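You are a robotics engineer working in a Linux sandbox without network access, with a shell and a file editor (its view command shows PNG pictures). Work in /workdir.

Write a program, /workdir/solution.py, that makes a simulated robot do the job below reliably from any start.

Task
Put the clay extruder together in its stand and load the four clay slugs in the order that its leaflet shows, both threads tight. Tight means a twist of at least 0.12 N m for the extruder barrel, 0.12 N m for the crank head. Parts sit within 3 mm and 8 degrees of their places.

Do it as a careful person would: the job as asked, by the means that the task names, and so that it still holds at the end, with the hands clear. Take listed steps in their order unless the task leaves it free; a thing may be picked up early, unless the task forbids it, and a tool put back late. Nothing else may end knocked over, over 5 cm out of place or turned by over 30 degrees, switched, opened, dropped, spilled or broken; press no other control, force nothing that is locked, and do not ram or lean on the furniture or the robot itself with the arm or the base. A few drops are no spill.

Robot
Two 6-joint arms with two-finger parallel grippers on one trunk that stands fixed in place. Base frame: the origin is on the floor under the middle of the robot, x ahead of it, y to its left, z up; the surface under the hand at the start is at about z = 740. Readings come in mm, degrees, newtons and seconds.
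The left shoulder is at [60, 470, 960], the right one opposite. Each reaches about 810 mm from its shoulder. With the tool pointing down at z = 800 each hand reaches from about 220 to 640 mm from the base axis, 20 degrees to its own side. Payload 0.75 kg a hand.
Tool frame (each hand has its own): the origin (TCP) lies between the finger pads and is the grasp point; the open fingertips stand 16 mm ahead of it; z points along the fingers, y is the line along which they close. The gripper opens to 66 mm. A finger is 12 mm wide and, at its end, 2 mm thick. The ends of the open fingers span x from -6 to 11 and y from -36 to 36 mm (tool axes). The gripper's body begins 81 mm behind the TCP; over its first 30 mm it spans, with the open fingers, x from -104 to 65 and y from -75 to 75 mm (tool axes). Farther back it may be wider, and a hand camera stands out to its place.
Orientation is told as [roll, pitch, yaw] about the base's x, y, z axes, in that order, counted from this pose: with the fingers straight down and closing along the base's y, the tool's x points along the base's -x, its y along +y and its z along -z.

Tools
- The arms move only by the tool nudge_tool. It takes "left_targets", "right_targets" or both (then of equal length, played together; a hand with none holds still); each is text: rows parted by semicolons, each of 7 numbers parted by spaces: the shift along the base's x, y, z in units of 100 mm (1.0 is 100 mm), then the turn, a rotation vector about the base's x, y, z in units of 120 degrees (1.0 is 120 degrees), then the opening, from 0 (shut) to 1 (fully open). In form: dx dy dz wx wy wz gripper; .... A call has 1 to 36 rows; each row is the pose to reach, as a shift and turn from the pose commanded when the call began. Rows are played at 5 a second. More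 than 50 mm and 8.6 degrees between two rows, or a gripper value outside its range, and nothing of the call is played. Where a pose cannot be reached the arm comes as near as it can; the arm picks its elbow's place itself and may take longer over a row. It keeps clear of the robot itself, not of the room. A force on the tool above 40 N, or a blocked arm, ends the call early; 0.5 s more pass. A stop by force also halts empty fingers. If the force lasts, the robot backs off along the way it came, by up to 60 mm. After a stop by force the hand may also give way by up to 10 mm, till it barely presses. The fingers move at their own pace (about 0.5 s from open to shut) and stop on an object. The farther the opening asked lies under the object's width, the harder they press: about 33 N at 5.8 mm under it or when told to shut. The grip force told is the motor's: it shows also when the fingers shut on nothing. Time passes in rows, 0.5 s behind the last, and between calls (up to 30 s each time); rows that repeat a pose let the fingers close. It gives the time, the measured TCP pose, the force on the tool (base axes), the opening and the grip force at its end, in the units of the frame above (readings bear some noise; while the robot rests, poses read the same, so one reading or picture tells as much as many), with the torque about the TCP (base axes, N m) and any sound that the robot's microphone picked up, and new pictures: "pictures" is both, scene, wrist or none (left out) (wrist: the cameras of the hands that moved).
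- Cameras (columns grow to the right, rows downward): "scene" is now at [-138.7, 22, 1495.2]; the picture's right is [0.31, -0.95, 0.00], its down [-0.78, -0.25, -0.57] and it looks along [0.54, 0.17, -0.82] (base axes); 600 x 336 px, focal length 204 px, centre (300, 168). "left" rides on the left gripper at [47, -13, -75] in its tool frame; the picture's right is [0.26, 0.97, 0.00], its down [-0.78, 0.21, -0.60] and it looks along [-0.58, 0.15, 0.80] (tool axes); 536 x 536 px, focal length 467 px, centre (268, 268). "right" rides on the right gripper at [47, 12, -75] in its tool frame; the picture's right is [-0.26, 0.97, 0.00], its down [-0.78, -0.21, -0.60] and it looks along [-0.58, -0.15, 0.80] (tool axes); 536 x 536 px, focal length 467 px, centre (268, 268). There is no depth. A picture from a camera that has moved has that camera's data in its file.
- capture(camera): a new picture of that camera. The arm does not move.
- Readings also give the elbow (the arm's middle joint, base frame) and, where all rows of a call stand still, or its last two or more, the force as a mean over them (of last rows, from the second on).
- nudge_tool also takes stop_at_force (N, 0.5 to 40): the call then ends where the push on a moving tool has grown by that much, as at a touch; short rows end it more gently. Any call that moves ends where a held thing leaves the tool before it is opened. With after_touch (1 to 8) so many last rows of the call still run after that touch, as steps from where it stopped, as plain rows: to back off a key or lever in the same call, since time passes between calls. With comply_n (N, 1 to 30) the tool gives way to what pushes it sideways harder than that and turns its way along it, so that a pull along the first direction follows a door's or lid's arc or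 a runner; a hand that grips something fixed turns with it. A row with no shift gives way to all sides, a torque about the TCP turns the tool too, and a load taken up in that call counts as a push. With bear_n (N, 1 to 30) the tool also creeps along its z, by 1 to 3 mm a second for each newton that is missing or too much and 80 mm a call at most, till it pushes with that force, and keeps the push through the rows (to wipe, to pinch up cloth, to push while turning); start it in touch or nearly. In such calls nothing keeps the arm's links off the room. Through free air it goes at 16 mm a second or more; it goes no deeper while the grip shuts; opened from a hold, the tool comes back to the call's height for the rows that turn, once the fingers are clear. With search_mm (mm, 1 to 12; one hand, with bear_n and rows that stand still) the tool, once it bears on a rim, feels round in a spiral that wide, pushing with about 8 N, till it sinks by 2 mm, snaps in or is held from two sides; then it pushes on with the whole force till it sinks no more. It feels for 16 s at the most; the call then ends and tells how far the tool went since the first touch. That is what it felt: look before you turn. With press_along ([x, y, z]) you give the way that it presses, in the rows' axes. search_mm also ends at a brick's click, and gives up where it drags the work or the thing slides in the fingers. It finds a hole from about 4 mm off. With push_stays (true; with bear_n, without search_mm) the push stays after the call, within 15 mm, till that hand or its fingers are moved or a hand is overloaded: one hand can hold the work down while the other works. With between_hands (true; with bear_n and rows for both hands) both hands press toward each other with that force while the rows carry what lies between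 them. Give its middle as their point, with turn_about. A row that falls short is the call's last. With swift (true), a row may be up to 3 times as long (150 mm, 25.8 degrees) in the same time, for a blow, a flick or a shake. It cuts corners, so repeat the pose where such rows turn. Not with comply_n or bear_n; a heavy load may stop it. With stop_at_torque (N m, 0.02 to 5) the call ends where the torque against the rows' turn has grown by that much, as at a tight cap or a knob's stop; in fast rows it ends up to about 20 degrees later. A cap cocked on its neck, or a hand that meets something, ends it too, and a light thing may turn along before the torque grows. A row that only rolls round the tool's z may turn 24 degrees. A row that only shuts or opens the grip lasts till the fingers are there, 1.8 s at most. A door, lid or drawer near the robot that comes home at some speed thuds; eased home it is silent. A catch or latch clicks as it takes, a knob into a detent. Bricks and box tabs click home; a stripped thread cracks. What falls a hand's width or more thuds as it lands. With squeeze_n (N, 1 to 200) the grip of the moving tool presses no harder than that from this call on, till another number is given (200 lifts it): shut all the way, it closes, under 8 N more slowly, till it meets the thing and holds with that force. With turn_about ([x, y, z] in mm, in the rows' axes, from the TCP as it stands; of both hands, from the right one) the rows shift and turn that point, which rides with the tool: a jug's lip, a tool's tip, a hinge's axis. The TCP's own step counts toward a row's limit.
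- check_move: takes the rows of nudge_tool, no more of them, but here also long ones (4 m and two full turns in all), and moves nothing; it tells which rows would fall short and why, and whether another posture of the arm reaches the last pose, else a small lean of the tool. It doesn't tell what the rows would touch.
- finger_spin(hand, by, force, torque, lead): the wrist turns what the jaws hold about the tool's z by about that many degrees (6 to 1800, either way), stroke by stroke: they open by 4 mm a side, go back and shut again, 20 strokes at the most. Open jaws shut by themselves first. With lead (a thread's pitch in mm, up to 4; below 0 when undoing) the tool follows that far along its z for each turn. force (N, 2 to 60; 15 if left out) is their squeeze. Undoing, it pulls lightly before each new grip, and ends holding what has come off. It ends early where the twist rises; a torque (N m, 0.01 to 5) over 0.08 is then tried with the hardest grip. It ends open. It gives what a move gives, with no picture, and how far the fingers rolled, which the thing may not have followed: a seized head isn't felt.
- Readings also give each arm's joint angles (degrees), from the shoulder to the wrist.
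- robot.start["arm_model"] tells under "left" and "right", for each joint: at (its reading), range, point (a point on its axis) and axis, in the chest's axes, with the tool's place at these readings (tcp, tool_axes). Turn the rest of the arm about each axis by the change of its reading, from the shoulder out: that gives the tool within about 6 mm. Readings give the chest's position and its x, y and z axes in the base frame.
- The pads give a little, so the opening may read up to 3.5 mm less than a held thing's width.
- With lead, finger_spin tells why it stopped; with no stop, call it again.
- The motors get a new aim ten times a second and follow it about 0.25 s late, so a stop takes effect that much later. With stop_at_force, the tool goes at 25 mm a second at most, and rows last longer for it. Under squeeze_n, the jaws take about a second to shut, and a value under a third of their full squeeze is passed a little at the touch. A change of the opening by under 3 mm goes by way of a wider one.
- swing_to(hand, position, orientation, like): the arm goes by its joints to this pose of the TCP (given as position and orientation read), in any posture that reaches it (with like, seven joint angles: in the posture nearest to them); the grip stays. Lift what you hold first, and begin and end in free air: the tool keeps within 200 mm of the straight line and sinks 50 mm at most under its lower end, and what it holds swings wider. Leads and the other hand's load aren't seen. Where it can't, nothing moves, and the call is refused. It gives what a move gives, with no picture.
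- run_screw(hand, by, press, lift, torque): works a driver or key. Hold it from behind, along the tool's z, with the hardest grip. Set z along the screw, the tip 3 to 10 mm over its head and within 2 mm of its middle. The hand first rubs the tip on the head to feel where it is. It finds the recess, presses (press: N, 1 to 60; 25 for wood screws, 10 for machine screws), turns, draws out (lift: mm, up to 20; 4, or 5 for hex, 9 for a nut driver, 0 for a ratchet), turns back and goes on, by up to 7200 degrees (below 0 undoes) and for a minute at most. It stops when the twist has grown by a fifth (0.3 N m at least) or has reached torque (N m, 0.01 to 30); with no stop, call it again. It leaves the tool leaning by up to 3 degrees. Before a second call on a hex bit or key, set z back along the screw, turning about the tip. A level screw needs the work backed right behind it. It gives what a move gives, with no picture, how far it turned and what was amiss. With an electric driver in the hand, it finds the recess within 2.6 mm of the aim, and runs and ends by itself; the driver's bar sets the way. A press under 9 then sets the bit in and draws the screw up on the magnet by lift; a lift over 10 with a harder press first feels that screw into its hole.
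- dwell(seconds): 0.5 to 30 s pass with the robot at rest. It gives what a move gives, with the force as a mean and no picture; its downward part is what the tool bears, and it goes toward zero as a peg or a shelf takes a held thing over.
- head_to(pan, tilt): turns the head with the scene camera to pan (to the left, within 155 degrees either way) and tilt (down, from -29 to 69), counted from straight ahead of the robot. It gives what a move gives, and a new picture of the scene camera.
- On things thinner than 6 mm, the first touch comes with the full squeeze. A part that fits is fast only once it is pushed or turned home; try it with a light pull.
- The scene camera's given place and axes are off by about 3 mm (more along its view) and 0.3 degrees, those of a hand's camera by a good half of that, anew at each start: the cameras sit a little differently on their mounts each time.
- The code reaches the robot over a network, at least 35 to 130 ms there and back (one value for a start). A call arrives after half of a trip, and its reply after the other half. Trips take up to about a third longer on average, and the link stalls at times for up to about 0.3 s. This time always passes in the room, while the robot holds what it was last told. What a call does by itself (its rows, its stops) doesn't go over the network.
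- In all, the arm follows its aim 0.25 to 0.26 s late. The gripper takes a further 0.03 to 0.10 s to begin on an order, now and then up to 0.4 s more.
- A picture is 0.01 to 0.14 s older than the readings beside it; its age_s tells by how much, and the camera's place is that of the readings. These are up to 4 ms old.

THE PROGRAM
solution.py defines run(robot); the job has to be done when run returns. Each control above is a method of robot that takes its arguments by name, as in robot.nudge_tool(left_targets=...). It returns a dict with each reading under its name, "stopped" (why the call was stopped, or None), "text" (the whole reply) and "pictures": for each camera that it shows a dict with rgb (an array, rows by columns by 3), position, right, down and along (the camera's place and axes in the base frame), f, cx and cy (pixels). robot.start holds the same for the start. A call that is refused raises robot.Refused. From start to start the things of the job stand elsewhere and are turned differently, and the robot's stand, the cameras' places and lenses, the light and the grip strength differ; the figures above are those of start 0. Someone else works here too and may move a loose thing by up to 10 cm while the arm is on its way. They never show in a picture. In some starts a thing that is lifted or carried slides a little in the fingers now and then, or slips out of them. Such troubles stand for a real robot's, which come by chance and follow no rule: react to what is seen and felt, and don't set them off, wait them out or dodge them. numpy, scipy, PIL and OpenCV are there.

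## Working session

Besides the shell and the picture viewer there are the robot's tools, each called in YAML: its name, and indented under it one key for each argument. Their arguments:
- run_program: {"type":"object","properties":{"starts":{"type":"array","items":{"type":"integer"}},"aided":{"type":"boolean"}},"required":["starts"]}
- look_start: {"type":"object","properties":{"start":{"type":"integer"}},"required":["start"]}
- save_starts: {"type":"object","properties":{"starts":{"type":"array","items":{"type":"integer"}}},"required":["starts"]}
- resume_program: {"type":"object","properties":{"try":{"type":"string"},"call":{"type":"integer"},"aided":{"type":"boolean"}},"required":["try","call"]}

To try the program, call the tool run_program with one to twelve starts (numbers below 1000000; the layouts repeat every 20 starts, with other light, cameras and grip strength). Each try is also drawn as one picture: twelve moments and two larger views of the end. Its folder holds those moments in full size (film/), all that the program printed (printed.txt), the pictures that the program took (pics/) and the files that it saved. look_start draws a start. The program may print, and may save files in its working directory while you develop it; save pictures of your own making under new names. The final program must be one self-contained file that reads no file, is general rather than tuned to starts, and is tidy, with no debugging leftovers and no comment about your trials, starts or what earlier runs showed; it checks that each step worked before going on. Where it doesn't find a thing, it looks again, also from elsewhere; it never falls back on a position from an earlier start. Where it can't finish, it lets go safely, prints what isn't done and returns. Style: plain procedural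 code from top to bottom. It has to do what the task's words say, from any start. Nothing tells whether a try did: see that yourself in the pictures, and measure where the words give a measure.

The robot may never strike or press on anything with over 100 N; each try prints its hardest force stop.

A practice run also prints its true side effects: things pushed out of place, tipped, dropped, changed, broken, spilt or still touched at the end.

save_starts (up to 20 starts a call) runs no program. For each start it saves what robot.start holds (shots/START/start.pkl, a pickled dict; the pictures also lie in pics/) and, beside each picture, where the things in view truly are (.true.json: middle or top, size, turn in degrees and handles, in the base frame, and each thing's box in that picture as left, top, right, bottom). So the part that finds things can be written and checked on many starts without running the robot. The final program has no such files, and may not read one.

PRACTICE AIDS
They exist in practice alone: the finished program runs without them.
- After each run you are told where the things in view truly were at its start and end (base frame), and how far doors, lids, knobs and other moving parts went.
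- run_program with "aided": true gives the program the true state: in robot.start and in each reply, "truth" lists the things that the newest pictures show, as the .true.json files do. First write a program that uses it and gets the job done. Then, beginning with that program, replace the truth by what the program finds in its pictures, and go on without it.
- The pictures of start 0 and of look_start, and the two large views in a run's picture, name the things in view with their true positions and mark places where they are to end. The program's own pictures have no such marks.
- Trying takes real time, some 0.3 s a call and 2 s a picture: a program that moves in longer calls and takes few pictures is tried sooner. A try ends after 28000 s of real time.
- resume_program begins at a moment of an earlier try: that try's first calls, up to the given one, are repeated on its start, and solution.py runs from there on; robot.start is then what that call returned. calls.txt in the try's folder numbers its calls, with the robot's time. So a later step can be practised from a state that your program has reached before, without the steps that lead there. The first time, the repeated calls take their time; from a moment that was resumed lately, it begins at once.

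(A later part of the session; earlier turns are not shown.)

```bash
cd /workdir; cat dev/src/00_head.py dev/src/10_parts.py dev/src/20_fit.py
```

```text
"""Put the clay extruder together in its stand, load the slugs, and tighten both threads.

Lengths are in mm and angles in degrees. A pose is a rotation matrix R and a position p.
The arms are soft and their readings are off, so every target is measured with the hand's own
camera, by fitting the known shapes to its picture, and the hand is then steered to it in small steps.
"""
import contextlib
import itertools

import cv2
import numpy as np
from scipy.spatial import ConvexHull
from scipy.spatial.transform import Rotation

TABLE = 740.0
UP = np.array([0.0, 0.0, 1.0])
DOWN = np.diag([-1.0, 1.0, -1.0])


class Trouble(Exception):
    """A step did not work."""


# ---------------------------------------------------------------- geometry

def turn(vector):
    """The rotation matrix of a rotation vector."""
    return cv2.Rodrigues(np.radians(np.asarray(vector, float)))[0]


def turn_of(matrix):
    """The rotation vector of a rotation matrix."""
    return Rotation.from_matrix(matrix).as_rotvec(degrees=True)


def heading(vector):
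    return np.degrees(np.arctan2(vector[1], vector[0]))


def lean(R):
    """The angle between a frame's z axis and the vertical."""
    return np.degrees(np.arccos(np.clip(R[2, 2], -1, 1)))


def wrapped(angle, period=360.0):
    return (angle + period / 2) % period - period / 2


def pointing(yaw, tilt):
    """A tool orientation: fingers down, swung forward by tilt, then turned about the vertical by yaw."""
    return turn(UP * yaw) @ turn([0, -tilt, 0]) @ DOWN


def loop(radius, z, sides=36):
    """A closed level polygon round the z axis; with six sides, its flats face along x."""
    angles = (np.arange(sides + 1) + 0.5) * 2 * np.pi / sides
    radius = radius / np.cos(np.pi / sides) if sides == 6 else radius
    return np.c_[radius * np.cos(angles), radius * np.sin(angles), np.full(sides + 1, float(z))]


def lathe(profile, sides=36):
    """The corners of a convex solid with this profile of (radius, height) pairs."""
    return np.vstack([loop(radius, z, sides)[:-1] for radius, z in profile])


def cylinder(radius, low, high, bevel=0.0, sides=36):
    """The corners of an upright cylinder or prism with bevelled ends."""
    return lathe([(radius - bevel, low), (radius, low + bevel), (radius, high - bevel), (radius - bevel, high)], sides)


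def box(low, high, bevel=0.0):
    """The corners of a box with bevelled edges."""
    signs = np.array(list(itertools.product((-1, 1), repeat=3)))
    middle, half = (np.array(high) + low) / 2, (np.array(high) - low) / 2
    return np.vstack([middle + signs * (half - bevel + bevel * axis) for axis in np.eye(3)])


def make_shape(solids, creases=(), sunk=0.0):
    """A shape: convex solids, and lines on them that show as edges, up to `sunk` below their tops."""
    lowered = [np.c_[points[:, :2], np.minimum(points[:, 2], points[:, 2].max() - sunk)] for points in solids]
    planes = [np.unique(ConvexHull(points).equations.round(4), axis=0) for points in lowered]
    return dict(solids=list(solids), creases=list(creases), planes=planes)


def placed(shape, R, p):
    return dict(solids=[points @ R.T + p for points in shape["solids"]],
                creases=[points @ R.T + p for points in shape["creases"]],
                planes=[np.c_[planes[:, :3] @ R.T, planes[:, 3] - planes[:, :3] @ R.T @ p] for planes in shape["planes"]])


def raised(shape, z):
    return placed(shape, np.eye(3), UP * z)


def joined(shapes):
    return {key: [item for shape in shapes for item in shape[key]] for key in ("solids", "creases", "planes")}


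# ---------------------------------------------------------------- the things of the job

STAND = make_shape([box([-54.6, -75, -1.1], [54.6, 75, 13.9], 1.4), lathe([(23.1, 35.8), (23.1, 50.75)], 6),
                    box([22, -14, 13], [46.6, 14, 51], 2)],
                   [loop(17.85, 50.75, 6), loop(16.4, 49.6, 6), loop(23.1, 50.75, 6)], 1.6)
NOZZLE = make_shape([cylinder(15.87, 0, 18, 0.9, 6)], [loop(13.05, 16.7), loop(14.3, 18), loop(7.2, 0)], 1.5)
DIE = make_shape([cylinder(12.3, 0, 4, 0.7)], [loop(2.7, 4, 4)], 0.5)
BARREL = make_shape([cylinder(12.6, 0, 85, 0.7), cylinder(14.9, 50.2, 68.6)], [loop(11.2, 85), loop(14.9, 68.6)], 1.0)
SLUG = make_shape([cylinder(9.2, 0, 15, 1.2)], [loop(9.1, 13.9)], 0.7)
PISTON = make_shape([cylinder(9.3, 0, 16, 1.0)], [loop(8.4, 16)], 1.2)
CRANK = make_shape([cylinder(16.87, 0, 18.2, 1.0), cylinder(3.95, 17, 70, 0, 16), cylinder(6.4, 66.4, 79.4, 0.8, 20)]
                   + [cylinder(*size)[:, [0, 2, 1]] + UP * 73 for size in
                      ((2.65, -30, 30, 0, 12), (4.8, 27.6, 37, 1, 16), (4.8, -37, -27.6, 1, 16))])

# The leaflet's frame has its origin in the middle of its foot. A place on it is (0, to the left, up the page).
PAGE = turn([0, 30, 0])
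LEAFLET = make_shape([box([0, -210, 2], [1, 210, 305]) @ PAGE.T],
                     [np.array([[0, -106, 17], [0, -197, 17], [0, -197, 84], [0, -106, 84], [0, -106, 17]]) @ PAGE.T])
SLUG_ICONS = [(0, left, 175) for left in (110, 10, -90, -190)]

# Colours as tints: the logarithms of red to green, blue to green and brightness, against the background.
TINTS = dict(purple=(0.24, 0.73, -0.2), pink=(0.8, 0.5, -0.12), white=(0.09, 0.08, 0.3), black=(0, 0.03, -0.5),
             brass=(0.21, -0.47, -0.22), blue=(-0.48, 0.52, -0.4), brown=(0.31, -0.08, -0.33), teal=(-0.09, 0.06, -0.07),
             steel=(0.1, 0.11, 0))
SLUG_COLOURS = ("purple", "white", "pink", "black")

# What else may stand about: something small, and the neighbours' leaflets on both sides of the job's own.
SMALL_THING = cylinder(13, 0, 17)
NEIGHBOURS = make_shape([box([0, y, 0], [60, y + 500, 305]) @ PAGE.T for y in (-780, 280)])

# The block that carries the robot's arms hangs over the near edge of the table, and shades a strip of it.
BASE_EDGE, BASE_TOP, SHADE_EDGE = 172.0, 835.0, 220.0
BASE = make_shape([box([-200, -600, 0], [BASE_EDGE, 600, BASE_TOP])])

# marks: what shows from afar, as (colour or None for any, height, radius, weight).
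# body: the height of the middle of its thickest piece. looks: the colours that this piece may seem to have.
# grip: the height on the part that goes between the pads, and where that lies in the tool's frame (x, z).
# twist: the same for screwing the part in. width: its width at the grip. squeeze and weight are in N.
# period: the pads may close along the part's x axis and at every multiple of this angle from it; 0 for any angle.
# entering: how deep it is lowered into the mouth, the least depth that shows it went in, and how hard it is pressed.
# rest, seat: the height of its foot over the table when it is put in, and when it is home; loose parts have neither.
PARTS = {
    "nozzle": dict(shape=NOZZLE, height=18, width=32, grip=(10, 3, 16), period=60, squeeze=30, weight=0.2,
                   entering=(7.5, 4, 2), rest=42, seat=42, body=9, looks=["blue"], marks=[("blue", 11, 18, 1.0)]),
    "die": dict(shape=DIE, height=4, width=24.6, grip=(-0.3, 3, 16), period=0, squeeze=15, weight=0.1,
                entering=(0, 0, 0), body=2, looks=["steel", "white"], marks=[("brown", 3, 26, 1.6)]),
    "barrel": dict(shape=BARREL, height=85, width=25.2, grip=(24, 3, 10), twist=(59, 0, 5), period=0, squeeze=35,
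                   weight=0.4, entering=(6, 2, 1), rest=55.5, seat=50.7, body=59, looks=["black"],
                   marks=[("black", 55, 14, 0.7), (None, 84, 12, 0.3), (None, 8, 13, 0.5), (None, -25, 10, -0.3)]),
    "piston": dict(shape=PISTON, height=16, width=18.6, grip=(8.5, 3, 16), period=0, squeeze=20, weight=0.3,
                   entering=(5.5, 2.5, 1), body=8, looks=["brass"], marks=[("brass", 9, 11, 1.0)]),
    "crank": dict(shape=CRANK, height=79, width=34, grip=(10, 3, 11), twist=(9, 0, 11), period=180, squeeze=35,
                  weight=0.5, entering=(6, 2, 1), rest=130, seat=125.5, body=9, looks=["blue"],
                  marks=[("blue", 9, 18, 0.8), (None, 45, 5, 0.5), (None, 73, 8, 0.3)]),
}
PARTS.update({colour: dict(shape=SLUG, height=15, width=18.4, grip=(8, 3, 16), period=0, squeeze=12, weight=0.1,
                           entering=(5.5, 2.5, 1), body=7.5, looks=[colour], marks=[(colour, 9, 11, 1.0)])
              for colour in SLUG_COLOURS})
TALL_PARTS = ("crank", "barrel")


# ---------------------------------------------------------------- fitting shapes to pictures

def project(view, points):
    """Pixel coordinates of base-frame points."""
    local = (np.asarray(points, float) - view["p"]) @ view["R"]
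    return local[..., :2] / np.maximum(local[..., 2:], 1.0) * view["f"] + view["c"]


def at_height(view, pixels, z):
    """The base-frame points at height z that lie behind these pixels."""
    flat = (np.asarray(pixels, float) - view["c"]) / view["f"]
    rays = np.concatenate([flat, np.ones_like(flat[..., :1])], -1) @ view["R"].T
    return view["p"] + rays * (z - view["p"][2]) / np.minimum(rays[..., 2:], -1e-3)


def sample(image, pixels):
    pixels = np.asarray(pixels, np.float32)
    return cv2.remap(image, pixels[..., 0], pixels[..., 1], cv2.INTER_LINEAR, borderMode=cv2.BORDER_REPLICATE)


def visible(view, pixels):
    """Which pixels lie inside the picture and are not covered by the hand or its load."""
    rows, columns = view["covered"].shape
    u, v = np.round(pixels).astype(int).T
    inside = (u > 3) & (v > 3) & (u < columns - 4) & (v < rows - 4)
    return inside & (view["covered"][np.clip(v, 0, rows - 1), np.clip(u, 0, columns - 1)] == 0)


def outlines(view, shape, R, p):
    """The lines of a shape that may show as edges: each solid's silhouette, then the creases."""
    lines = []
    for points in shape["solids"]:
        order = cv2.convexHull(project(view, points @ R.T + p).astype(np.float32), returnPoints=False)[:, 0]
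        lines.append(points[np.append(order, order[0])])
    return lines + shape["creases"]


def edge_points(view, shape, R, p, spacing=4.0):
    """Visible points along a shape's edges: in its own frame, in pixels, their normals, and their lines."""
    points, normals, owners = [], [], []
    for owner, line in enumerate(outlines(view, shape, R, p)):
        steps = np.diff(project(view, line @ R.T + p), axis=0)
        lengths = np.linalg.norm(steps, axis=1) + 1e-9
        ends = np.cumsum(lengths)
        along = np.arange(spacing / 2, min(ends[-1], 4000.0), spacing)
        k = np.searchsorted(ends, along)
        points.append(line[k + 1] - (line[k + 1] - line[k]) * ((ends[k] - along) / lengths[k])[:, None])
        normals.append(steps[k][:, ::-1] * [1, -1] / lengths[k, None])
        owners.append(np.full(len(k), owner))
    points, normals, owners = np.vstack(points), np.vstack(normals), np.concatenate(owners)
    pixels = project(view, points @ R.T + p)
    keep = visible(view, pixels)
    points, pixels, normals, owners = points[keep], pixels[keep], normals[keep], owners[keep]
    to_eye = R.T @ (view["p"] - p) - points
    keep = np.ones(len(points), bool)
    for planes in shape["planes"]:
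        facing = to_eye @ planes[:, :3].T
        cross = -(points @ planes[:, :3].T + planes[:, 3] + 0.15) / np.where(np.abs(facing) < 1e-9, 1e-9, facing)
        keep &= np.where(facing < 0, cross, 0).max(1).clip(0) >= np.where(facing >= 0, cross, 1).min(1)
    return points[keep], pixels[keep], normals[keep], owners[keep]


def edge_profiles(view, pixels, normals, reach):
    """Offsets along each normal, and how clear an edge lies at each of them (0 to 1)."""
    offsets = np.arange(-reach - 1.5, reach + 1.6, 0.5)
    line = pixels[:, None] + offsets[None, :, None] * normals[:, None]
    sideways = normals[:, None, ::-1] * [1, -1]
    colour = sum(sample(view["smooth"], line + k * sideways) for k in (-1.5, 0.0, 1.5)) / 3
    change = np.linalg.norm(colour[:, 4:] - colour[:, :-4], axis=2)
    before, middle, after = change[:, :-2], change[:, 1:-1], change[:, 2:]
    peak = (middle >= before) & (middle > after)
    shift = 0.25 * (before - after) / np.minimum(before - 2 * middle + after, -1e-6)
    contrast = middle / (colour[:, 3:-3].mean(2) + 25)
    return offsets[3:-3] + np.where(peak, shift, 0), peak * contrast ** 2 / (contrast ** 2 + 0.12 ** 2)


def best_shift(view, pixels, normals, reach):
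    """The shift in pixels that lays the most edge points on edges."""
    offsets, clear = edge_profiles(view, pixels, normals, int(reach * 1.5))
    clear = cv2.GaussianBlur(clear.astype(np.float32), (11, 1), 2.5)
    grid = np.arange(-reach, reach + 0.1, 1.5)
    shifts = np.stack(np.meshgrid(grid, grid), -1).reshape(-1, 2)
    index = np.round(shifts @ normals.T * 2 + (clear.shape[1] - 1) / 2).astype(int)
    score = clear[np.arange(len(pixels)), index.clip(0, clear.shape[1] - 1)].sum(1)
    return shifts[np.argmax(score * (1 - 0.1 * (shifts ** 2).sum(1) / reach ** 2))]


def fit_shape(view, shape, R, p, spread, search=0):
    """Move a shape from the pose R, p until its edges lie on those of the picture.

    spread: how far the pose may be off (mm along, then degrees about, the base axes).
    search: how many pixels off it may be at first.
    Gives the pose, the share of edge points that met an edge, their number, and the covariance.
    """
    R_given, p_given = R, np.array(p, float)
    p = p_given.copy()
    spread = np.maximum(spread, 1e-3)
    prior = np.diag(1.0 / spread ** 2)
    result = dict(R=R, p=p, share=0.0, count=0, cov=np.linalg.inv(prior))
    for reach, widths in ((search, ()), (8, (4, 3, 2)), (5, (2, 1.5, 1)), (3, (1, 0.8, 0.7))):
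        points, pixels, normals, _ = edge_points(view, shape, R, p)
        if len(points) < 12:
            return result
        if not widths:
            if reach:
                middle = R @ points.mean(0) + p
                slope = (project(view, middle + np.diag(spread[:3])) - project(view, middle)).T
                p = p + spread[:3] * (np.linalg.pinv(slope) @ best_shift(view, pixels, normals, reach))
            continue
        offsets, clear = edge_profiles(view, pixels, normals, reach)
        for width in np.repeat(widths, 2):
            arms = points @ R.T
            local = (arms + p - view["p"]) @ view["R"]
            flat = local[:, :2] / local[:, 2:]
            moved = ((flat * view["f"] + view["c"] - pixels) * normals).sum(1)
            slope = np.c_[normals, -(flat * normals).sum(1)] * view["f"] / local[:, 2:] @ view["R"].T
            jacobian = np.c_[slope, np.radians(np.cross(arms, slope))]
            gaps = offsets - moved[:, None]
            match = clear * np.exp(-0.5 * (gaps / width) ** 2)
            total = match.sum(1) + 1e-9
            weight = total / (total + 0.25) / (4 * width ** 2)
            information = jacobian.T * weight @ jacobian + prior
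            drift = np.r_[p - p_given, turn_of(R @ R_given.T)]
            step = np.linalg.solve(information, jacobian.T @ (weight * (match * gaps).sum(1) / total) - prior @ drift)
            R, p = turn(step[3:]) @ R, p + step[:3]
    met = (clear * (np.abs(gaps) < 1.3)).max(1)
    return dict(R=R, p=p, share=float(np.minimum(2 * met, 1).mean()), count=len(points), cov=np.linalg.inv(information))


def cover(view, shape, R, p, margin=5):
    """Mark the part of the picture that a shape hides."""
    for points in shape["solids"]:
        hull = cv2.convexHull(project(view, points @ R.T + p).clip(-9000, 9000).astype(np.int32))
        cv2.fillConvexPoly(view["covered"], hull, 1)
        cv2.polylines(view["covered"], [hull], True, 1, 2 * margin)
```

```bash
cd /workdir; cat dev/src/25_spot.py dev/src/50_find.py
```

```text
# ---------------------------------------------------------------- finding things by their colours

CELL = 2.0
GRID = np.stack(np.meshgrid(np.arange(120, 780, CELL), np.arange(-560, 560, CELL), indexing="ij"), -1)


def make_view(picture):
    left, _, right = np.linalg.svd(np.array([picture["right"], picture["down"], picture["along"]]).T)
    rgb = np.asarray(picture["rgb"], np.float32)
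    return dict(R=left @ right, p=np.array(picture["position"], float), f=picture["f"],
                c=np.array([picture["cx"], picture["cy"]]) - 0.5, smooth=cv2.GaussianBlur(rgb, (0, 0), 0.6),
                covered=np.zeros(rgb.shape[:2], np.uint8))


def tints_of(colours, background):
    """Tints against a background colour. Darkness counts for less, since shade darkens everything."""
    red, green, blue = np.moveaxis(np.log((colours + 8) / (background + 8)), -1, 0)
    brightness = (red + green + blue) / 3
    return np.stack([red - green, blue - green, np.maximum(brightness, 0.35 * brightness)], -1).astype(np.float32)


def likeness(tints, colour):
    """How much of a colour each tint holds, from 0 to 1; for None, how much it stands out at all."""
    if colour is None:
        return np.clip(np.linalg.norm(tints, axis=-1) / 0.2 - 0.3, 0, 1)
    wanted = np.array(TINTS[colour], np.float32)
    along = tints @ wanted / (wanted @ wanted)
    across = np.linalg.norm(tints - along[..., None] * wanted, axis=-1)
    return np.clip(along, 0, 1) * np.exp(-(across / (0.05 + 0.3 * np.linalg.norm(wanted))) ** 2)


def from_above(view, image, height):
    """An image of this view redrawn over the grid, as it would be if all lay at this height over the table."""
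    pixels = project(view, np.dstack([GRID, np.full(GRID.shape[:2], TABLE + height)]))
    seen = visible(view, pixels.reshape(-1, 2)).reshape(GRID.shape[:2])
    return sample(image, pixels), seen


def table_tints(view, area):
    """The picture's tints against the table, whose colour is the usual one in this area of the grid."""
    colours, seen = from_above(view, view["smooth"], 0)
    colours = colours[seen & area] if (seen & area).any() else view["smooth"].reshape(-1, 3)
    return tints_of(view["smooth"], np.median(colours, axis=0))


def standing_out(view, image, height, radius):
    """For each grid cell, by how much an image is higher in a disc there than in the ring round it."""
    values, seen = from_above(view, image, height)
    steps = np.arange(-int((radius + 12) / CELL), int((radius + 12) / CELL) + 1) * CELL
    distance = np.hypot(*np.meshgrid(steps, steps))
    disc, ring = distance <= 0.8 * radius, (distance > radius + 4) & (distance <= radius + 12)
    return cv2.filter2D((values * seen).astype(np.float32), -1, disc / disc.sum() - ring / ring.sum())


def peaks(scores, least, count):
    """The highest separate peaks of a score over the grid, as (score, place on the table)."""
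    tops = np.argwhere((scores > least) & (scores == cv2.dilate(scores, np.ones((13, 13), np.uint8))))
    found = [(float(scores[row, column]), np.append(GRID[row, column], TABLE)) for row, column in tops]
    return sorted(found, key=lambda peak: -peak[0])[:count]


def work_area(stand, leaflet):
    """1 over the table round the stand, fading outwards; 0 at its socket and behind the leaflet, and low beside that."""
    behind, aside = np.moveaxis((GRID - leaflet[1][:2]) @ leaflet[0][:2, :2], -1, 0)
    open_table = np.where(behind < -6, 1, 0.5 * (behind < 90) * (np.abs(np.abs(aside) - 275) < 60))
    local = np.abs((GRID - stand[1][:2]) @ stand[0][:2, :2])
    fading = np.clip(1 - np.maximum(local[..., 1] - 285, 0) / 150, 0.3, 1)
    return (fading * open_table * (local.max(2) < 420) * (local.max(2) > 25)).astype(np.float32)


def spot(job, view, marks):
    """Where the picture shows something with these marks, as (score, place), the best first."""
    tints = table_tints(view, job["area"] == 1)
    scores = [weight * standing_out(view, likeness(tints, colour), height, radius) for colour, height, radius, weight in marks]
    return peaks(sum(scores) * (scores[0] > 0.06) * job["area"], 0.12, 3)


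def spot_in_shade(job, view):
    """Where something in the base's shade is lighter than all else that lies so far from the base."""
    values, seen = from_above(view, np.log(view["smooth"].mean(2) + 8), 12)
    usual = np.ma.median(np.ma.array(values, mask=~seen), axis=1).filled(0)
    strip = (GRID[..., 0] > BASE_EDGE) & (GRID[..., 0] < SHADE_EDGE)
    return peaks(cv2.blur((values - usual[:, None]) * seen, (7, 7)) * strip * job["area"], 0.15, 2)


def find_stand(view):
    """The stand's pose from afar, or None."""
    teal = from_above(view, likeness(table_tints(view, np.abs(GRID - [420, 0]).max(2) < 170), "teal"), 14)[0]
    scores = 2 * cv2.blur(teal, (70, 50)) - cv2.blur(teal, (100, 80))
    fits = [fit_shape(view, STAND, turn(UP * yaw), place, [15, 15, 2, 0.2, 0.2, 10], 4)
            for _, place in peaks(scores, 0.15, 2) for yaw in range(-45, 46, 15)]
    best = max(fits, key=lambda fit: fit["share"], default=None)
    return (turn(UP * heading(best["R"][:, 0])), np.append(best["p"][:2], TABLE)) if best and best["share"] > 0.45 else None


def find_leaflet(view, stand):
    """The pose of the leaflet behind the stand, or None. Its two dark green drawings tell it from others."""
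    dark = [(0, left, up) for left in (-113, -128, -175, -190) for up in (24, 50, 77)] + [(0, 170, 215), (0, 130, 212)]
    paper = [(0, left, up) for left in (-98, -20, 20, 80, 120, 180) for up in (24, 50, 77)] + [(0, -130, 8), (0, -180, 8)]
    brightness = np.log(view["smooth"].mean(2) + 8)
    places = stand + np.array(list(itertools.product(range(80, 320, 5), range(-160, 160, 5), [0])))
    trials = []
    for R in (turn(UP * yaw) for yaw in range(-30, 31, 4)):
        light, shade = (sample(brightness, project(view, places[:, None] + np.array(marks) @ (R @ PAGE).T))
                        for marks in (paper, dark))
        scores = light.mean(1) - light.std(1) - shade.mean(1) - shade.std(1) / 2
        trials.append((scores.max(), R, places[scores.argmax()]))
    fits = [fit_shape(view, LEAFLET, R, p, [10, 10, 3, 0.3, 0.3, 4]) for _, R, p in sorted(trials, key=lambda t: -t[0])[:4]]
    best = max(fits, key=lambda fit: fit["share"])
    return (best["R"], best["p"]) if best["share"] > 0.7 else None


def read_order(view, leaflet):
    """The slugs' colours as the leaflet's steps 5 to 8 show them, or None if that isn't clear."""
    R, p = leaflet

    def colours_at(places):
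        return sample(view["smooth"], project(view, p + np.array(places) @ (R @ PAGE).T)[None])[0]

    patch = np.array(list(itertools.product([0], range(-5, 6), range(-5, 6))))
    shown = []
    for icon in SLUG_ICONS:
        paper = np.median(colours_at(patch + icon + [0, 5, -28]), axis=0)
        red, blue, brightness = tints_of(colours_at(patch + icon), paper).mean(0)
        shown.append("pink" if red > 0.17 else "purple" if blue > 0.13 else "black" if brightness < -0.17 else "white")
    return shown if sorted(shown) == sorted(SLUG_COLOURS) else None


def clutter(job, view):
    """Whatever stands about, as (corners, R, p): low things for small spots, high ones for larger dark patches."""
    tints = table_tints(view, job["area"] == 1)
    spots = standing_out(view, likeness(tints, None), 8, 12) * (job["area"] > 0)
    found = [(SMALL_THING, np.eye(3), place) for _, place in peaks(spots, 0.45, 40)]
    dark, seen = from_above(view, (tints[..., 2] < -0.22).astype(np.uint8), 0)
    dark = cv2.morphologyEx(dark * seen, cv2.MORPH_OPEN, np.ones((5, 5), np.uint8))
    for column, row, width, depth, _ in cv2.connectedComponentsWithStats(dark)[2][1:]:
        if 60 < CELL * min(depth, width) and CELL * max(depth, width) < 170:
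            corner = np.append(GRID[row, column], TABLE)
            found.append((box(corner, corner + [CELL * depth, CELL * width, 65]), np.eye(3), np.zeros(3)))
    return found


# ---------------------------------------------------------------- finding the parts

PLATE_TOP, POST_TOP = 14.0, 51.0


def scene_view(job, pan=0.0, tilt=56.0):
    """A picture of the head's camera, with both arms out of its way."""
    for arm in job["arms"]:
        park(job, arm)
    return make_view(job["robot"].head_to(pan=pan, tilt=tilt)["pictures"]["scene"])


def survey(job):
    """Find the stand and the leaflet, and read the slugs' order."""
    for pan, tilt in ((0, 56), (0, 45), (15, 50), (-15, 50), (8, 38), (-8, 62)):
        view = scene_view(job, pan, tilt)
        stand = find_stand(view)
        leaflet = stand and find_leaflet(view, stand[1])
        order = leaflet and read_order(view, leaflet)
        if order:
            job.update(stand=stand, leaflet=leaflet, order=order, area=work_area(stand, leaflet))
            job["clutter"] = clutter(job, view)
            return
    raise Trouble("the stand and its leaflet were not made out")


def fit_part(view, name, R, p, doubt, search, any_turn=False):
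    """Fit an upright part near this pose. Its place is least sure along the line of sight."""
    part = PARTS[name]
    turns = range(0, part["period"], 15) if any_turn and part["period"] else [0]
    away = turn(UP * heading(p - view["p"]))[:, 0]
    shifts = (0, -1, 1, -2, 2) if len(turns) == 1 else (0, -1, 1)
    starts = [(turn(UP * angle) @ R, p + shift * doubt * away) for angle in turns for shift in shifts]
    return best_fit(view, part["shape"], starts, [doubt, doubt, 2.5, 0.5, 0.5, 8 if part["period"] else 0], search)


def merit(fit):
    """How far a part's fit is to be believed. Parts seldom lean, and a leaning fit may be the true pose's mirror image."""
    return (fit["share"] - min(abs(wrapped(lean(fit["R"]), 90)), 20) / 150) * min(fit["count"], 45)


def is_sure(fit):
    """Whether so much of a part's edges was met that it is not mistaken for another thing."""
    return fit["share"] > (0.75 if fit["count"] < 120 else 0.62)


def fit_fallen(view, name, turns, middle, doubt, search):
    """Fit a part that may lie any way and on anything, with its body near this point and turned about as one of these.

    So free a fit meets more edges by chance, which is taken off its share.
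    """
    height = PARTS[name]["body"]
    shape = raised(PARTS[name]["shape"], -height)
    fit = max((fit_shape(view, shape, R, middle, [doubt, doubt, 3, 10, 10, 10], search) for R in turns), key=merit)
    return dict(fit, p=fit["p"] - fit["R"][:, 2] * height, share=fit["share"] - 0.08)


def ways_to_lie(name):
    """Orientations near all those in which a fallen part may come to rest."""
    if name in TALL_PARTS:
        ways = itertools.product(range(0, 360, 12), [100 if name == "crank" else 90], [0])
    elif name == "nozzle":
        ways = itertools.product(range(0, 360, 30), range(0, 181, 30), (0, 30))
    else:
        ways = itertools.product(range(0, 360, 30), (0, 25) if name == "die" else (0, 30, 60, 90), [0])
    return [turn(UP * yaw) @ turn([0, tip, 0]) @ turn(UP * roll) for yaw, tip, roll in ways if tip % 180 or yaw == 0]


def middle_of(name, R, p):
    """The middle of a part's body."""
    return p + R[:, 2] * PARTS[name]["body"]


def without_others(job, view, name):
    """The view with the robot's base, the extruder and the tall parts other than this one marked as covered.

    A fallen part may lie on the stand's plate or post, so these stay free then.
    """
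    pixels = np.moveaxis(np.indices(view["covered"].shape)[::-1], 0, -1)
    view = dict(view, covered=view["covered"] | (at_height(view, pixels, BASE_TOP)[..., 0] < BASE_EDGE))
    plate, socket, post, *parts = assembly(job)["solids"]
    cover(view, dict(solids=[socket] + parts + [plate, post] * (name not in job["fallen"])), *job["stand"], 0)
    for other, pose in job["places"].items():
        if other != name and other in TALL_PARTS:
            cover(view, PARTS[other]["shape"], *pose, 1)
    return view


def levels_under(job, point):
    """The heights over the table of the surfaces on which something may rest whose middle is over this point."""
    local = ((point - job["stand"][1]) @ job["stand"][0])[:2]
    off_plate, off_post = (np.abs(local) - [54.6, 75]).max(), (np.abs(local - [34.3, 0]) - [12.3, 14]).max()
    return [level for level, fits in ((0, off_plate > -3), (PLATE_TOP, off_plate < 5), (POST_TOP, off_post < 5)) if fits]


def lying_height(name):
    """About how high a fallen part's body lies over what it rests on."""
    return min(PARTS[name]["width"] / 2, 0.6 * PARTS[name]["height"])


def spotted(job, view, name):
    """The places at which a picture shows something like this part, upright."""
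    view = without_others(job, view, name)
    return [place for _, place in spot(job, view, PARTS[name]["marks"]) + (spot_in_shade(job, view) if name == "white" else [])]


def spotted_fallen(job, view, name):
    """The points at which a picture shows something like this part's body, if the part may have fallen."""
    if name not in job["fallen"]:
        return []
    view, height, radius = without_others(job, view, name), lying_height(name), PARTS[name]["width"] / 2 + 2
    spots = [found for colour in PARTS[name]["looks"] for found in spot(job, view, [(colour, height, radius, 1.0)])]
    points = [(level, at_height(view, project(view, place + UP * height), TABLE + level + height))
              for _, place in sorted(spots, key=lambda found: -found[0]) for level in (0, PLATE_TOP, POST_TOP)]
    return [point for level, point in points if level in levels_under(job, point)]


def looks_right(job, view, name, fit):
    """Whether the small thing that was fitted has this part's colour. White looks grey in the shade."""
    middle = middle_of(name, fit["R"], fit["p"])
    inside = middle + np.vstack([loop(14 if name == "nozzle" else 4, z, 12) for z in (-4, 0, 4)])
    tint = np.median(sample(table_tints(view, job["area"] == 1), project(view, inside)[None])[0], axis=0)
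    colour = min(SLUG_COLOURS + ("brass", "blue"), key=lambda colour: np.linalg.norm(tint - TINTS[colour]))
    grey = colour == "black" and tint[2] > -0.28 and middle[0] < SHADE_EDGE and "white" not in job["put_in"]
    return ("white" if grey else colour) in PARTS[name]["looks"]


def blotchiness(view, p):
    """How uneven the top of a slug at p looks. Clay is plain, unlike print that happens to show the same edges."""
    top = p + np.vstack([loop(radius, 15, 12) for radius in (1.5, 3, 4.5, 6)])
    brightness = sample(view["smooth"], project(view, top)[None])[0].mean(1)
    return brightness.std() / (brightness.mean() + 25)


def recognise(job, view, name):
    """The best fit of a part to a picture of a hand's camera, or None."""
    alone, middles = without_others(job, view, name), spotted_fallen(job, view, name)
    places = [place + UP * 15 * (name == "die") for place in spotted(job, view, name)]
    if name not in TALL_PARTS:
        places = [place for place in places if 0 in levels_under(job, place)]
        places += [middle - UP * lying_height(name) for middle in middles]
    fits = [fit_part(alone, name, np.eye(3), place, 9, 16, any_turn=True) for place in places]
    if name in SLUG_COLOURS:
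        fits = [dict(fit, share=fit["share"] - 3 * blotchiness(view, fit["p"]) * (fit["p"][0] > SHADE_EDGE)) for fit in fits]
    fits += [fit_fallen(alone, name, ways_to_lie(name), middle, 6, 12) for middle in middles]
    fits = [fit for fit in fits if fit["share"] > 0.55 and fit["count"] > (30 if middles else 20)
            and (name not in SLUG_COLOURS or looks_right(job, view, name, fit))]
    return max(fits, key=merit, default=None)


def nearer_arm(job, place):
    return min(job["arms"], key=lambda arm: np.linalg.norm((place - arm["shoulder"])[:2]))


def take_turn(job, arm):
    """Have the other arm make room for this one."""
    park(job, job["arms"][arm is job["arms"][0]])
    job["working"] = arm
    return arm


def sight(job, name, place):
    """Look for a part round a place with the nearer hand's camera, and from other sides where it is only glimpsed.

    Gives its pose from a clear and well centred picture, or None.
    """
    for swing in (0, 0, 50, -50):
        arm = take_turn(job, nearer_arm(job, place))
        facing_base = 70 * np.sign(outward(arm, place)) * (place[0] < SHADE_EDGE)
        target = np.append(place[:2], TABLE + levels_under(job, place)[-1] + PARTS[name]["height"] / 2)
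        view = look_at(job, arm, target, 270 - abs(swing), swing + facing_base)
        fit = view and recognise(job, view, name)
        if not fit:
            break
        before, place = place, middle_of(name, fit["R"], fit["p"])
        if is_sure(fit) and np.linalg.norm((place - before)[:2]) < 45:
            return fit["R"], fit["p"]
    return None


def at_stand(job, place):
    return np.linalg.norm((place - job["stand"][1])[:2]) < 25


def perched(job, arm, name):
    """The pose of a fallen part that lies on top of the mouth instead of in it, or None."""
    entry = mouth_place(job) + UP * 5
    view = look_at(job, arm, entry, 200)
    fits = [fit_fallen(view, name, ways_to_lie(name), middle, 4, 20) for middle in [entry, *(entry + loop(11, 0, 3)[:3])] if view]
    fit = max((fit for fit in fits if fit["share"] > 0.68 and looks_right(job, view, name, fit)), key=merit, default=None)
    return fit and (fit["R"], fit["p"])


def locate(job, view, name):
    """Find a part: where the head spots it, where it was last seen, then all over the table, from the base on."""
    likely = spotted_fallen(job, view, name) + spotted(job, view, name)
    last_seen = [job["places"].pop(name)[1]] if name in job["places"] else []
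    everywhere = [np.array([x, job["stand"][1][1] + y, TABLE]) for x in np.linspace(205, job["stand"][1][0] + 110, 3)
                  for y in (0, 150, -150, 300, -300)]
    for place in likely[:1] + last_seen + likely[1:] + everywhere:
        pose = name in job["fallen"] and at_stand(job, place) and perched(job, take_turn(job, nearer_arm(job, place)), name)
        pose = pose or sight(job, name, place)
        if pose:
            job["places"][name] = pose
            return
    job["fallen"].add(name)
    raise Trouble(f"the {name} was not found")


def look_for(job, name):
    """Find a part, and the tall ones too if they are no longer where they were: they stand in the hands' way."""
    view = scene_view(job)
    job["clutter"] = clutter(job, view)
    for other in TALL_PARTS:
        known = job["places"].get(other)
        stayed = known and any(np.linalg.norm((place - known[1])[:2]) < 25 for place in spotted(job, view, other))
        if other != name and other not in job["put_in"] and not stayed:
            locate(job, view, other)
    locate(job, view, name)
```

```bash
cd /workdir; cat dev/src/30_arm.py dev/src/35_clear.py
```

```text
# ---------------------------------------------------------------- the arms

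JOINT_AXES = np.eye(3)[[2, 1, 1, 0, 1, 0]]
LINK_TO_TOOL = np.array([[0.0, 0.0, 1.0], [0.0, 1.0, 0.0], [-1.0, 0.0, 0.0]])
STIFFNESS = np.array([1.4, 1.4, 2.5, 0.5, 0.7, 0.25])  # of the joints, in N m a degree
FULL_OPENING = 66.0
HAND_BOX = box([-58, -75, -205], [65, 75, -50])


def new_arm(start, side):
    model = start["arm_model"][side]
    shoulder, elbow, wrist, tool = (np.array(point) for point in
                                    (model["point"][1], model["point"][3], model["point"][5], model["tcp"]))
    lengths = np.linalg.norm([elbow - shoulder, wrist - elbow, tool - wrist], axis=1)
    arm = dict(side=side, shoulder=shoulder + start["chest position"], lengths=lengths, offsets=np.zeros(6),
               trim=np.zeros(6), asked=FULL_OPENING, width=0.0, camera=None, load=None, aim=None)
    take_readings(arm, start)
    return arm


def take_readings(arm, reply):
    side = arm["side"]
    R = Rotation.from_euler("xyz", reply[side + "_orientation"], degrees=True).as_matrix() @ DOWN
    arm.update(read=(R, np.array(reply[side + "_position"])), opening=reply[side + "_opening"], reply=reply)


def forward(arm, angles):
    """The tool's pose at these joint angles, and how it changes with each of them."""
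    upper, fore, hand = arm["lengths"]
    R, p, axes, points = np.eye(3), arm["shoulder"], [], []
    for angle, axis, length in zip(angles, JOINT_AXES, (0, upper, fore, 0, hand, 0)):
        axes.append(R @ axis)
        points.append(p)
        R = R @ turn(axis * angle)
        p = p + R[:, 0] * length
    return R @ LINK_TO_TOOL, p, np.vstack([np.radians(np.cross(axes, p - points)).T, np.transpose(axes)])


def inverse(arm, R, p):
    """The joint angles for a pose, elbow up: swing, shoulder, elbow, forearm roll, wrist, hand roll."""
    upper, fore, hand = arm["lengths"]
    wrist = p - hand * R[:, 2] - arm["shoulder"]
    reach = np.linalg.norm(wrist)
    cosines = [(a * a + reach ** 2 - b * b) / (2 * a * reach) for a, b in ((upper, fore), (fore, upper))]
    at_shoulder, at_wrist = np.degrees(np.arccos(np.clip(cosines, -1, 1)))
    rise = np.degrees(np.arcsin(wrist[2] / reach))
    rest = turn([0, rise - at_wrist, 0]) @ turn(-UP * heading(wrist)) @ R @ LINK_TO_TOOL.T
    return np.array([heading(wrist), -rise - at_shoulder, at_shoulder + at_wrist, heading([-rest[2, 0], rest[1, 0]]),
                     np.degrees(np.arccos(np.clip(rest[0, 0], -1, 1))), heading([rest[0, 2], rest[0, 1]])])


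def error_at(arm, R, p):
    """How far the tool truly lies from this reading: a shift and a rotation vector."""
    error = forward(arm, inverse(arm, R, p))[2] @ arm["offsets"]
    return error[:3], error[3:]


def tool_pose(arm):
    """The tool's true pose, as far as the calibration tells it."""
    R, p = arm["read"]
    shift, twist = error_at(arm, R, p)
    return turn(twist) @ R, p + shift


def joints_for(arm, R, p):
    """The joint readings at which the tool truly has this pose."""
    shift, twist = error_at(arm, R, p)
    return inverse(arm, turn(-twist) @ R, p - shift)


def trunk_room(arm, R, p):
    """How far the hand keeps in front of the robot's own base, or above it."""
    if p[0] > 400:
        return np.inf
    R, p, _ = forward(arm, joints_for(arm, R, p))
    return max((HAND_BOX @ R.T + p)[:, 0].min() - 152, p[2] - 890)


def slack(arm, R, p):
    """How far a pose keeps off the base and full stretch (mm), a straight wrist and the joints' limits (degrees)."""
    _, shoulder, elbow, forearm, wrist, hand = inverse(arm, R, p)
    spare = arm["lengths"][:2].sum() - np.linalg.norm(p - arm["lengths"][2] * R[:, 2] - arm["shoulder"])
    return min(-12 - shoulder, spare / 2 - 3, 150 - elbow, 85 - abs(forearm), wrist - 18, 120 - wrist, 168 - abs(hand),
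               trunk_room(arm, R, p))


def command_for(arm, angles, senses=0.0, press=0.0):
    """The pose to command for these joint readings, while the joints move in these senses (-1, 0 or 1).

    It makes up for sag, friction and the load's weight, and has the tool press down so hard (N).
    """
    R, p, jacobian = forward(arm, angles)
    lever = np.linalg.norm((p - 100 * R[:, 2] - arm["shoulder"])[:2]) / 1000
    sag = np.array([0, 3.26 * lever - 0.16, 0.33, 0, 0, 0])
    friction = np.array([0.16, 0.48 + 1.59 * lever, 0.5, 0.15, 0.27, 0.16])
    lift = (PARTS[arm["load"]["name"]]["weight"] if arm["load"] else 0.0) - press
    return forward(arm, angles - sag + senses * friction + arm["trim"] + lift * np.degrees(jacobian[2]) / 1000 / STIFFNESS)[:2]


def take_over(job, arm):
    """Have the arm hold the pose that it has, or one just above. After this its commanded pose is known exactly."""
    robot, side = job["robot"], arm["side"]
    arm["trim"] = np.zeros(6)
    for lift in (0, 15, 40):
        R, p = command_for(arm, inverse(arm, *lifted(arm, arm["read"], arm["read"][1][2] + lift)))
        orientation = Rotation.from_matrix(R @ DOWN).as_euler("xyz", degrees=True)
        try:
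            take_readings(arm, robot.swing_to(hand=side, position=p.tolist(), orientation=orientation.tolist(),
                                              like=list(arm["reply"][side + "_joint angles"])))
        except robot.Refused:
            continue
        arm["aim"] = R, p
        return
    raise Trouble(f"the {side} arm doesn't take its orders")


def play(job, arm, poses, opening=None, **options):
    """Command the tool through these poses, one a row. Gives why the robot stopped, or None."""
    arm["asked"] = arm["asked"] if opening is None else min(opening, FULL_OPENING)
    for first in range(0, len(poses), 36):
        R_aim, p_aim = arm["aim"]
        rows = [[*(p - p_aim) / 100, *turn_of(R @ R_aim.T) / 120, arm["asked"] / FULL_OPENING]
                for R, p in poses[first:first + 36]]
        targets = {arm["side"] + "_targets": "; ".join(" ".join(f"{value:.6f}" for value in row) for row in rows)}
        reply = job["robot"].nudge_tool(**targets, **options)
        take_readings(arm, reply)
        if reply["stopped"] or "out of reach" in reply["text"]:
            take_over(job, arm)
            return reply["stopped"] or "out of reach"
        arm["aim"] = poses[first + len(rows) - 1]
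    return None


def move(job, arm, poses, opening=None, **options):
    """Play poses where nothing should stop the arm."""
    stopped = play(job, arm, poses, opening, **options)
    if stopped:
        raise Trouble(f"the {arm['side']} arm was stopped: {stopped}")


def spaced(pose_at, step):
    """Poses along a way from 0 to 1, eased at both ends, at most `step` mm and 8 degrees apart."""
    count = 1
    while True:
        shares = np.linspace(0, 1, count + 1)
        poses = [pose_at(share) for share in 0.4 * shares + 0.6 * shares ** 2 * (3 - 2 * shares)]
        longest = max(max(np.linalg.norm(q - p) / step, np.linalg.norm(turn_of(S @ R.T)) / 8)
                      for (R, p), (S, q) in zip(poses, poses[1:]))
        if longest <= 1:
            return poses[1:]
        count = int(count * longest) + 1


def straight(start, end, step=30.0):
    twist = turn_of(end[0] @ start[0].T)
    return spaced(lambda share: (turn(twist * share) @ start[0], start[1] + (end[1] - start[1]) * share), step)


def by_joints(arm, start, end, step=45.0):
    first, last = inverse(arm, *start), inverse(arm, *end)
    return spaced(lambda share: forward(arm, first + (last - first) * share)[:2], step)


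def commands(arm, way, press=0.0):
    """The poses to command so that the tool truly goes through those of a way, and then rests without creeping."""
    last, senses, poses = inverse(arm, *arm["read"]), np.zeros(6), [arm["aim"]]
    for pose in way:
        angles = joints_for(arm, *pose)
        moving = np.abs(angles - last) > 0.06
        senses[moving], last[moving] = np.sign(angles - last)[moving], angles[moving]
        poses += straight(poses[-1], command_for(arm, angles, senses, press), 48.0)
    poses += poses[-1:] + straight(poses[-1], command_for(arm, angles, 0.0, press), 48.0)
    return poses[1:] + poses[-1:] * 2


def glide(job, arm, R, p, step=12.0, press=0.0):
    """Move the tool straight to a pose."""
    move(job, arm, commands(arm, straight(tool_pose(arm), (R, p), step), press))


def steer(job, arm, R, p, near=1.0, level=1.5):
    """Move the tool to a pose in free air, and correct it till it is within `near` sideways and `level` in height.

    Where the joints' friction makes it jump to and fro, more and more is allowed.
    """
    miss = np.zeros(3)
    for attempt in range(14):
        R_now, p_now = tool_pose(arm)
        before, miss = miss, p - p_now
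        off = max(np.linalg.norm(miss[:2]) / near, abs(miss[2]) / level, np.linalg.norm(turn_of(R @ R_now.T)) / near)
        if off < max(1, 0.4 + attempt / 7):
            return
        if attempt > 1 and max(np.linalg.norm(miss[:2]), -miss[2]) > 8 and np.linalg.norm(miss - before) < 2:
            raise Trouble(f"something is in the {arm['side']} hand's way")
        glide(job, arm, R, p)
        arm["trim"] = arm["trim"] + 0.4 * (joints_for(arm, R, p) - inverse(arm, *arm["read"]))


def press_down(job, arm, R, p, hardest):
    """Lower the tool to a pose, pressing up to so hard (N) where it meets something. Gives how far above it stays."""
    press, gap = 0.0, tool_pose(arm)[1][2] - p[2]
    while press <= hardest and gap > 0.8:
        glide(job, arm, R, p + UP * max(gap - 4, 0), 2.0, press)
        before, gap = gap, tool_pose(arm)[1][2] - p[2]
        if before - gap < 0.7:
            press += max(0.5, press)
    return gap


# ---------------------------------------------------------------- keeping clear

# A finger's cross-sections, as (z, x from, x to, y from, y to), with y counted from its pad.
FINGER = np.array([(16, -2, 8, 0, 1.75), (-24, -15.9, 15.9, 3.7, 19.5), (-60, -28.4, 23, 7, 35.5)])
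# The boxes that hold the rest of the hand: its rail, its camera, the mount behind and the wrist.
HAND_PARTS = [((-35, -75, -111), (35, 75, -81)), ((35, -28, -150), (65, 28, -68)),
              ((-104, -28, -140), (-50, 28, -83)), ((-40, -40, -200), (40, 40, -120))]
SAG = 10.0


def fingers(opening):
    corners = np.array([(x, y + opening / 2, row[0]) for row in FINGER for x in row[1:3] for y in row[3:]])
    return make_shape([corners, corners * [1, -1, 1]])


def skin(low, high):
    """Points over the faces of a box, close enough together that no part fits between them."""
    points = np.array(list(itertools.product(*(np.linspace(a, b, int((b - a) / 20) + 2) for a, b in zip(low, high)))))
    return points[((points == low) | (points == high)).any(1)]


def hand_points(opening):
    """Points over the outside of the hand, in the tool's frame."""
    heights = np.arange(16, -70, -12)
    rows = np.transpose([np.interp(-heights, -FINGER[:, 0], column) for column in FINGER.T])
    edges = np.array([(x, y + opening / 2, row[0]) for row in rows for x in np.linspace(*row[1:3], 3) for y in row[3:]])
    return np.vstack([edges, edges * [1, -1, 1]] + [skin(*corners) for corners in HAND_PARTS])


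def load_points(load):
    """The corners of a held part, in the tool's frame."""
    return np.vstack(PARTS[load["name"]]["shape"]["solids"]) @ load["R"].T + load["p"]


def bulk(points):
    """The faces of an upright prism round these points."""
    normals = np.vstack([loop(1, 0, 12)[:-1], UP, -UP])
    return np.c_[normals, -(points @ normals.T).max(0)]


def obstacles(job, apart_from=None):
    """The faces of all solids that stand about, but for things at these places, and where each solid's faces begin."""
    things = [(solid, *job["stand"]) for solid in assembly(job)["solids"]] + job["clutter"]
    things += [(np.vstack(PARTS[name]["shape"]["solids"]), *pose) for name, pose in job["places"].items()]
    solids = [bulk(points @ R.T + p) for points, R, p in things
              if apart_from is None or np.linalg.norm((p - apart_from)[..., :2], axis=-1).min() > 26]
    solids += placed(LEAFLET, *job["leaflet"])["planes"] + placed(NEIGHBOURS, np.eye(3), job["leaflet"][1])["planes"]
    solids += BASE["planes"]
    return np.vstack(solids), np.cumsum([0] + [len(planes) for planes in solids[:-1]])


def clearance(solids, points):
    """How far these points keep off the solids, at the least."""
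    planes, firsts = solids
    return np.maximum.reduceat(points @ planes[:, :3].T + planes[:, 3], firsts, axis=1).min()


def comfort(arm, solids, points, R, p):
    """How well a pose suits: up to 10 with room to spare, under 0 if out of reach or in touch with something."""
    room = min(slack(arm, R, p), 10.0)
    if room < 0:
        return room
    over_table = (points[points[:, 2] < -25] @ R[2]).min() + p[2] - TABLE
    return min(room, 0.7 * over_table, 0.7 * clearance(solids, points @ R.T + p))


def outward(arm, place):
    """The heading from the arm's shoulder to a place."""
    return heading(place - arm["shoulder"])


def lifted(arm, pose, z=0.0):
    """The pose raised to at least this height, and leaned as far as the arm's reach asks for."""
    R, p = pose[0], np.append(pose[1][:2], max(pose[1][2], z))
    axis = turn(UP * outward(arm, p))[:, 1]
    for angle in range(70):
        leaned = turn(-angle * axis) @ R
        if inverse(arm, leaned, p)[2] > 16:
            break
    return leaned, p


def travel(job, arm, R, p, opening=None):
    """Go to a pose, over whatever stands in the way."""
    start, goal = tool_pose(arm), (R, p)
    solids, points = obstacles(job), hand_points(FULL_OPENING)
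    if arm["load"]:
        points = np.vstack([points, load_points(arm["load"])[::5]])
    ways = []
    for z in np.arange(min(start[1][2], goal[1][2]), TABLE + 330, 20):
        high_start, high_goal = lifted(arm, start, z), lifted(arm, goal, z)
        across = by_joints(arm, high_start, high_goal, 30.0 if arm["load"] else 40.0)
        sweep = [(points @ S.T + q - UP * SAG, trunk_room(arm, S, q)) for S, q in by_joints(arm, high_start, high_goal, 20.0)]
        room = min(min(clearance(solids, swept), swept[:, 2].min() - TABLE, 5 * off_base) for swept, off_base in sweep)
        ways.append((room, straight(start, high_start, 20.0) + across + straight(high_goal, goal, 20.0)))
        if room > 20:
            break
    arm["trim"] = np.zeros(6)
    move(job, arm, commands(arm, max(ways, key=lambda way: way[0])[1]), opening)


def park(job, arm):
    """Take the hand to its own side, out of the head camera's view and the other arm's way."""
    goal = pointing(0, 0), np.array([330, arm["shoulder"][1], TABLE + 260])
    if np.linalg.norm(arm["read"][1] - goal[1]) < 60:
        return
    if job["stand"]:
        travel(job, arm, *goal)
    else:
        move(job, arm, commands(arm, by_joints(arm, arm["read"], goal, 40.0)))
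```

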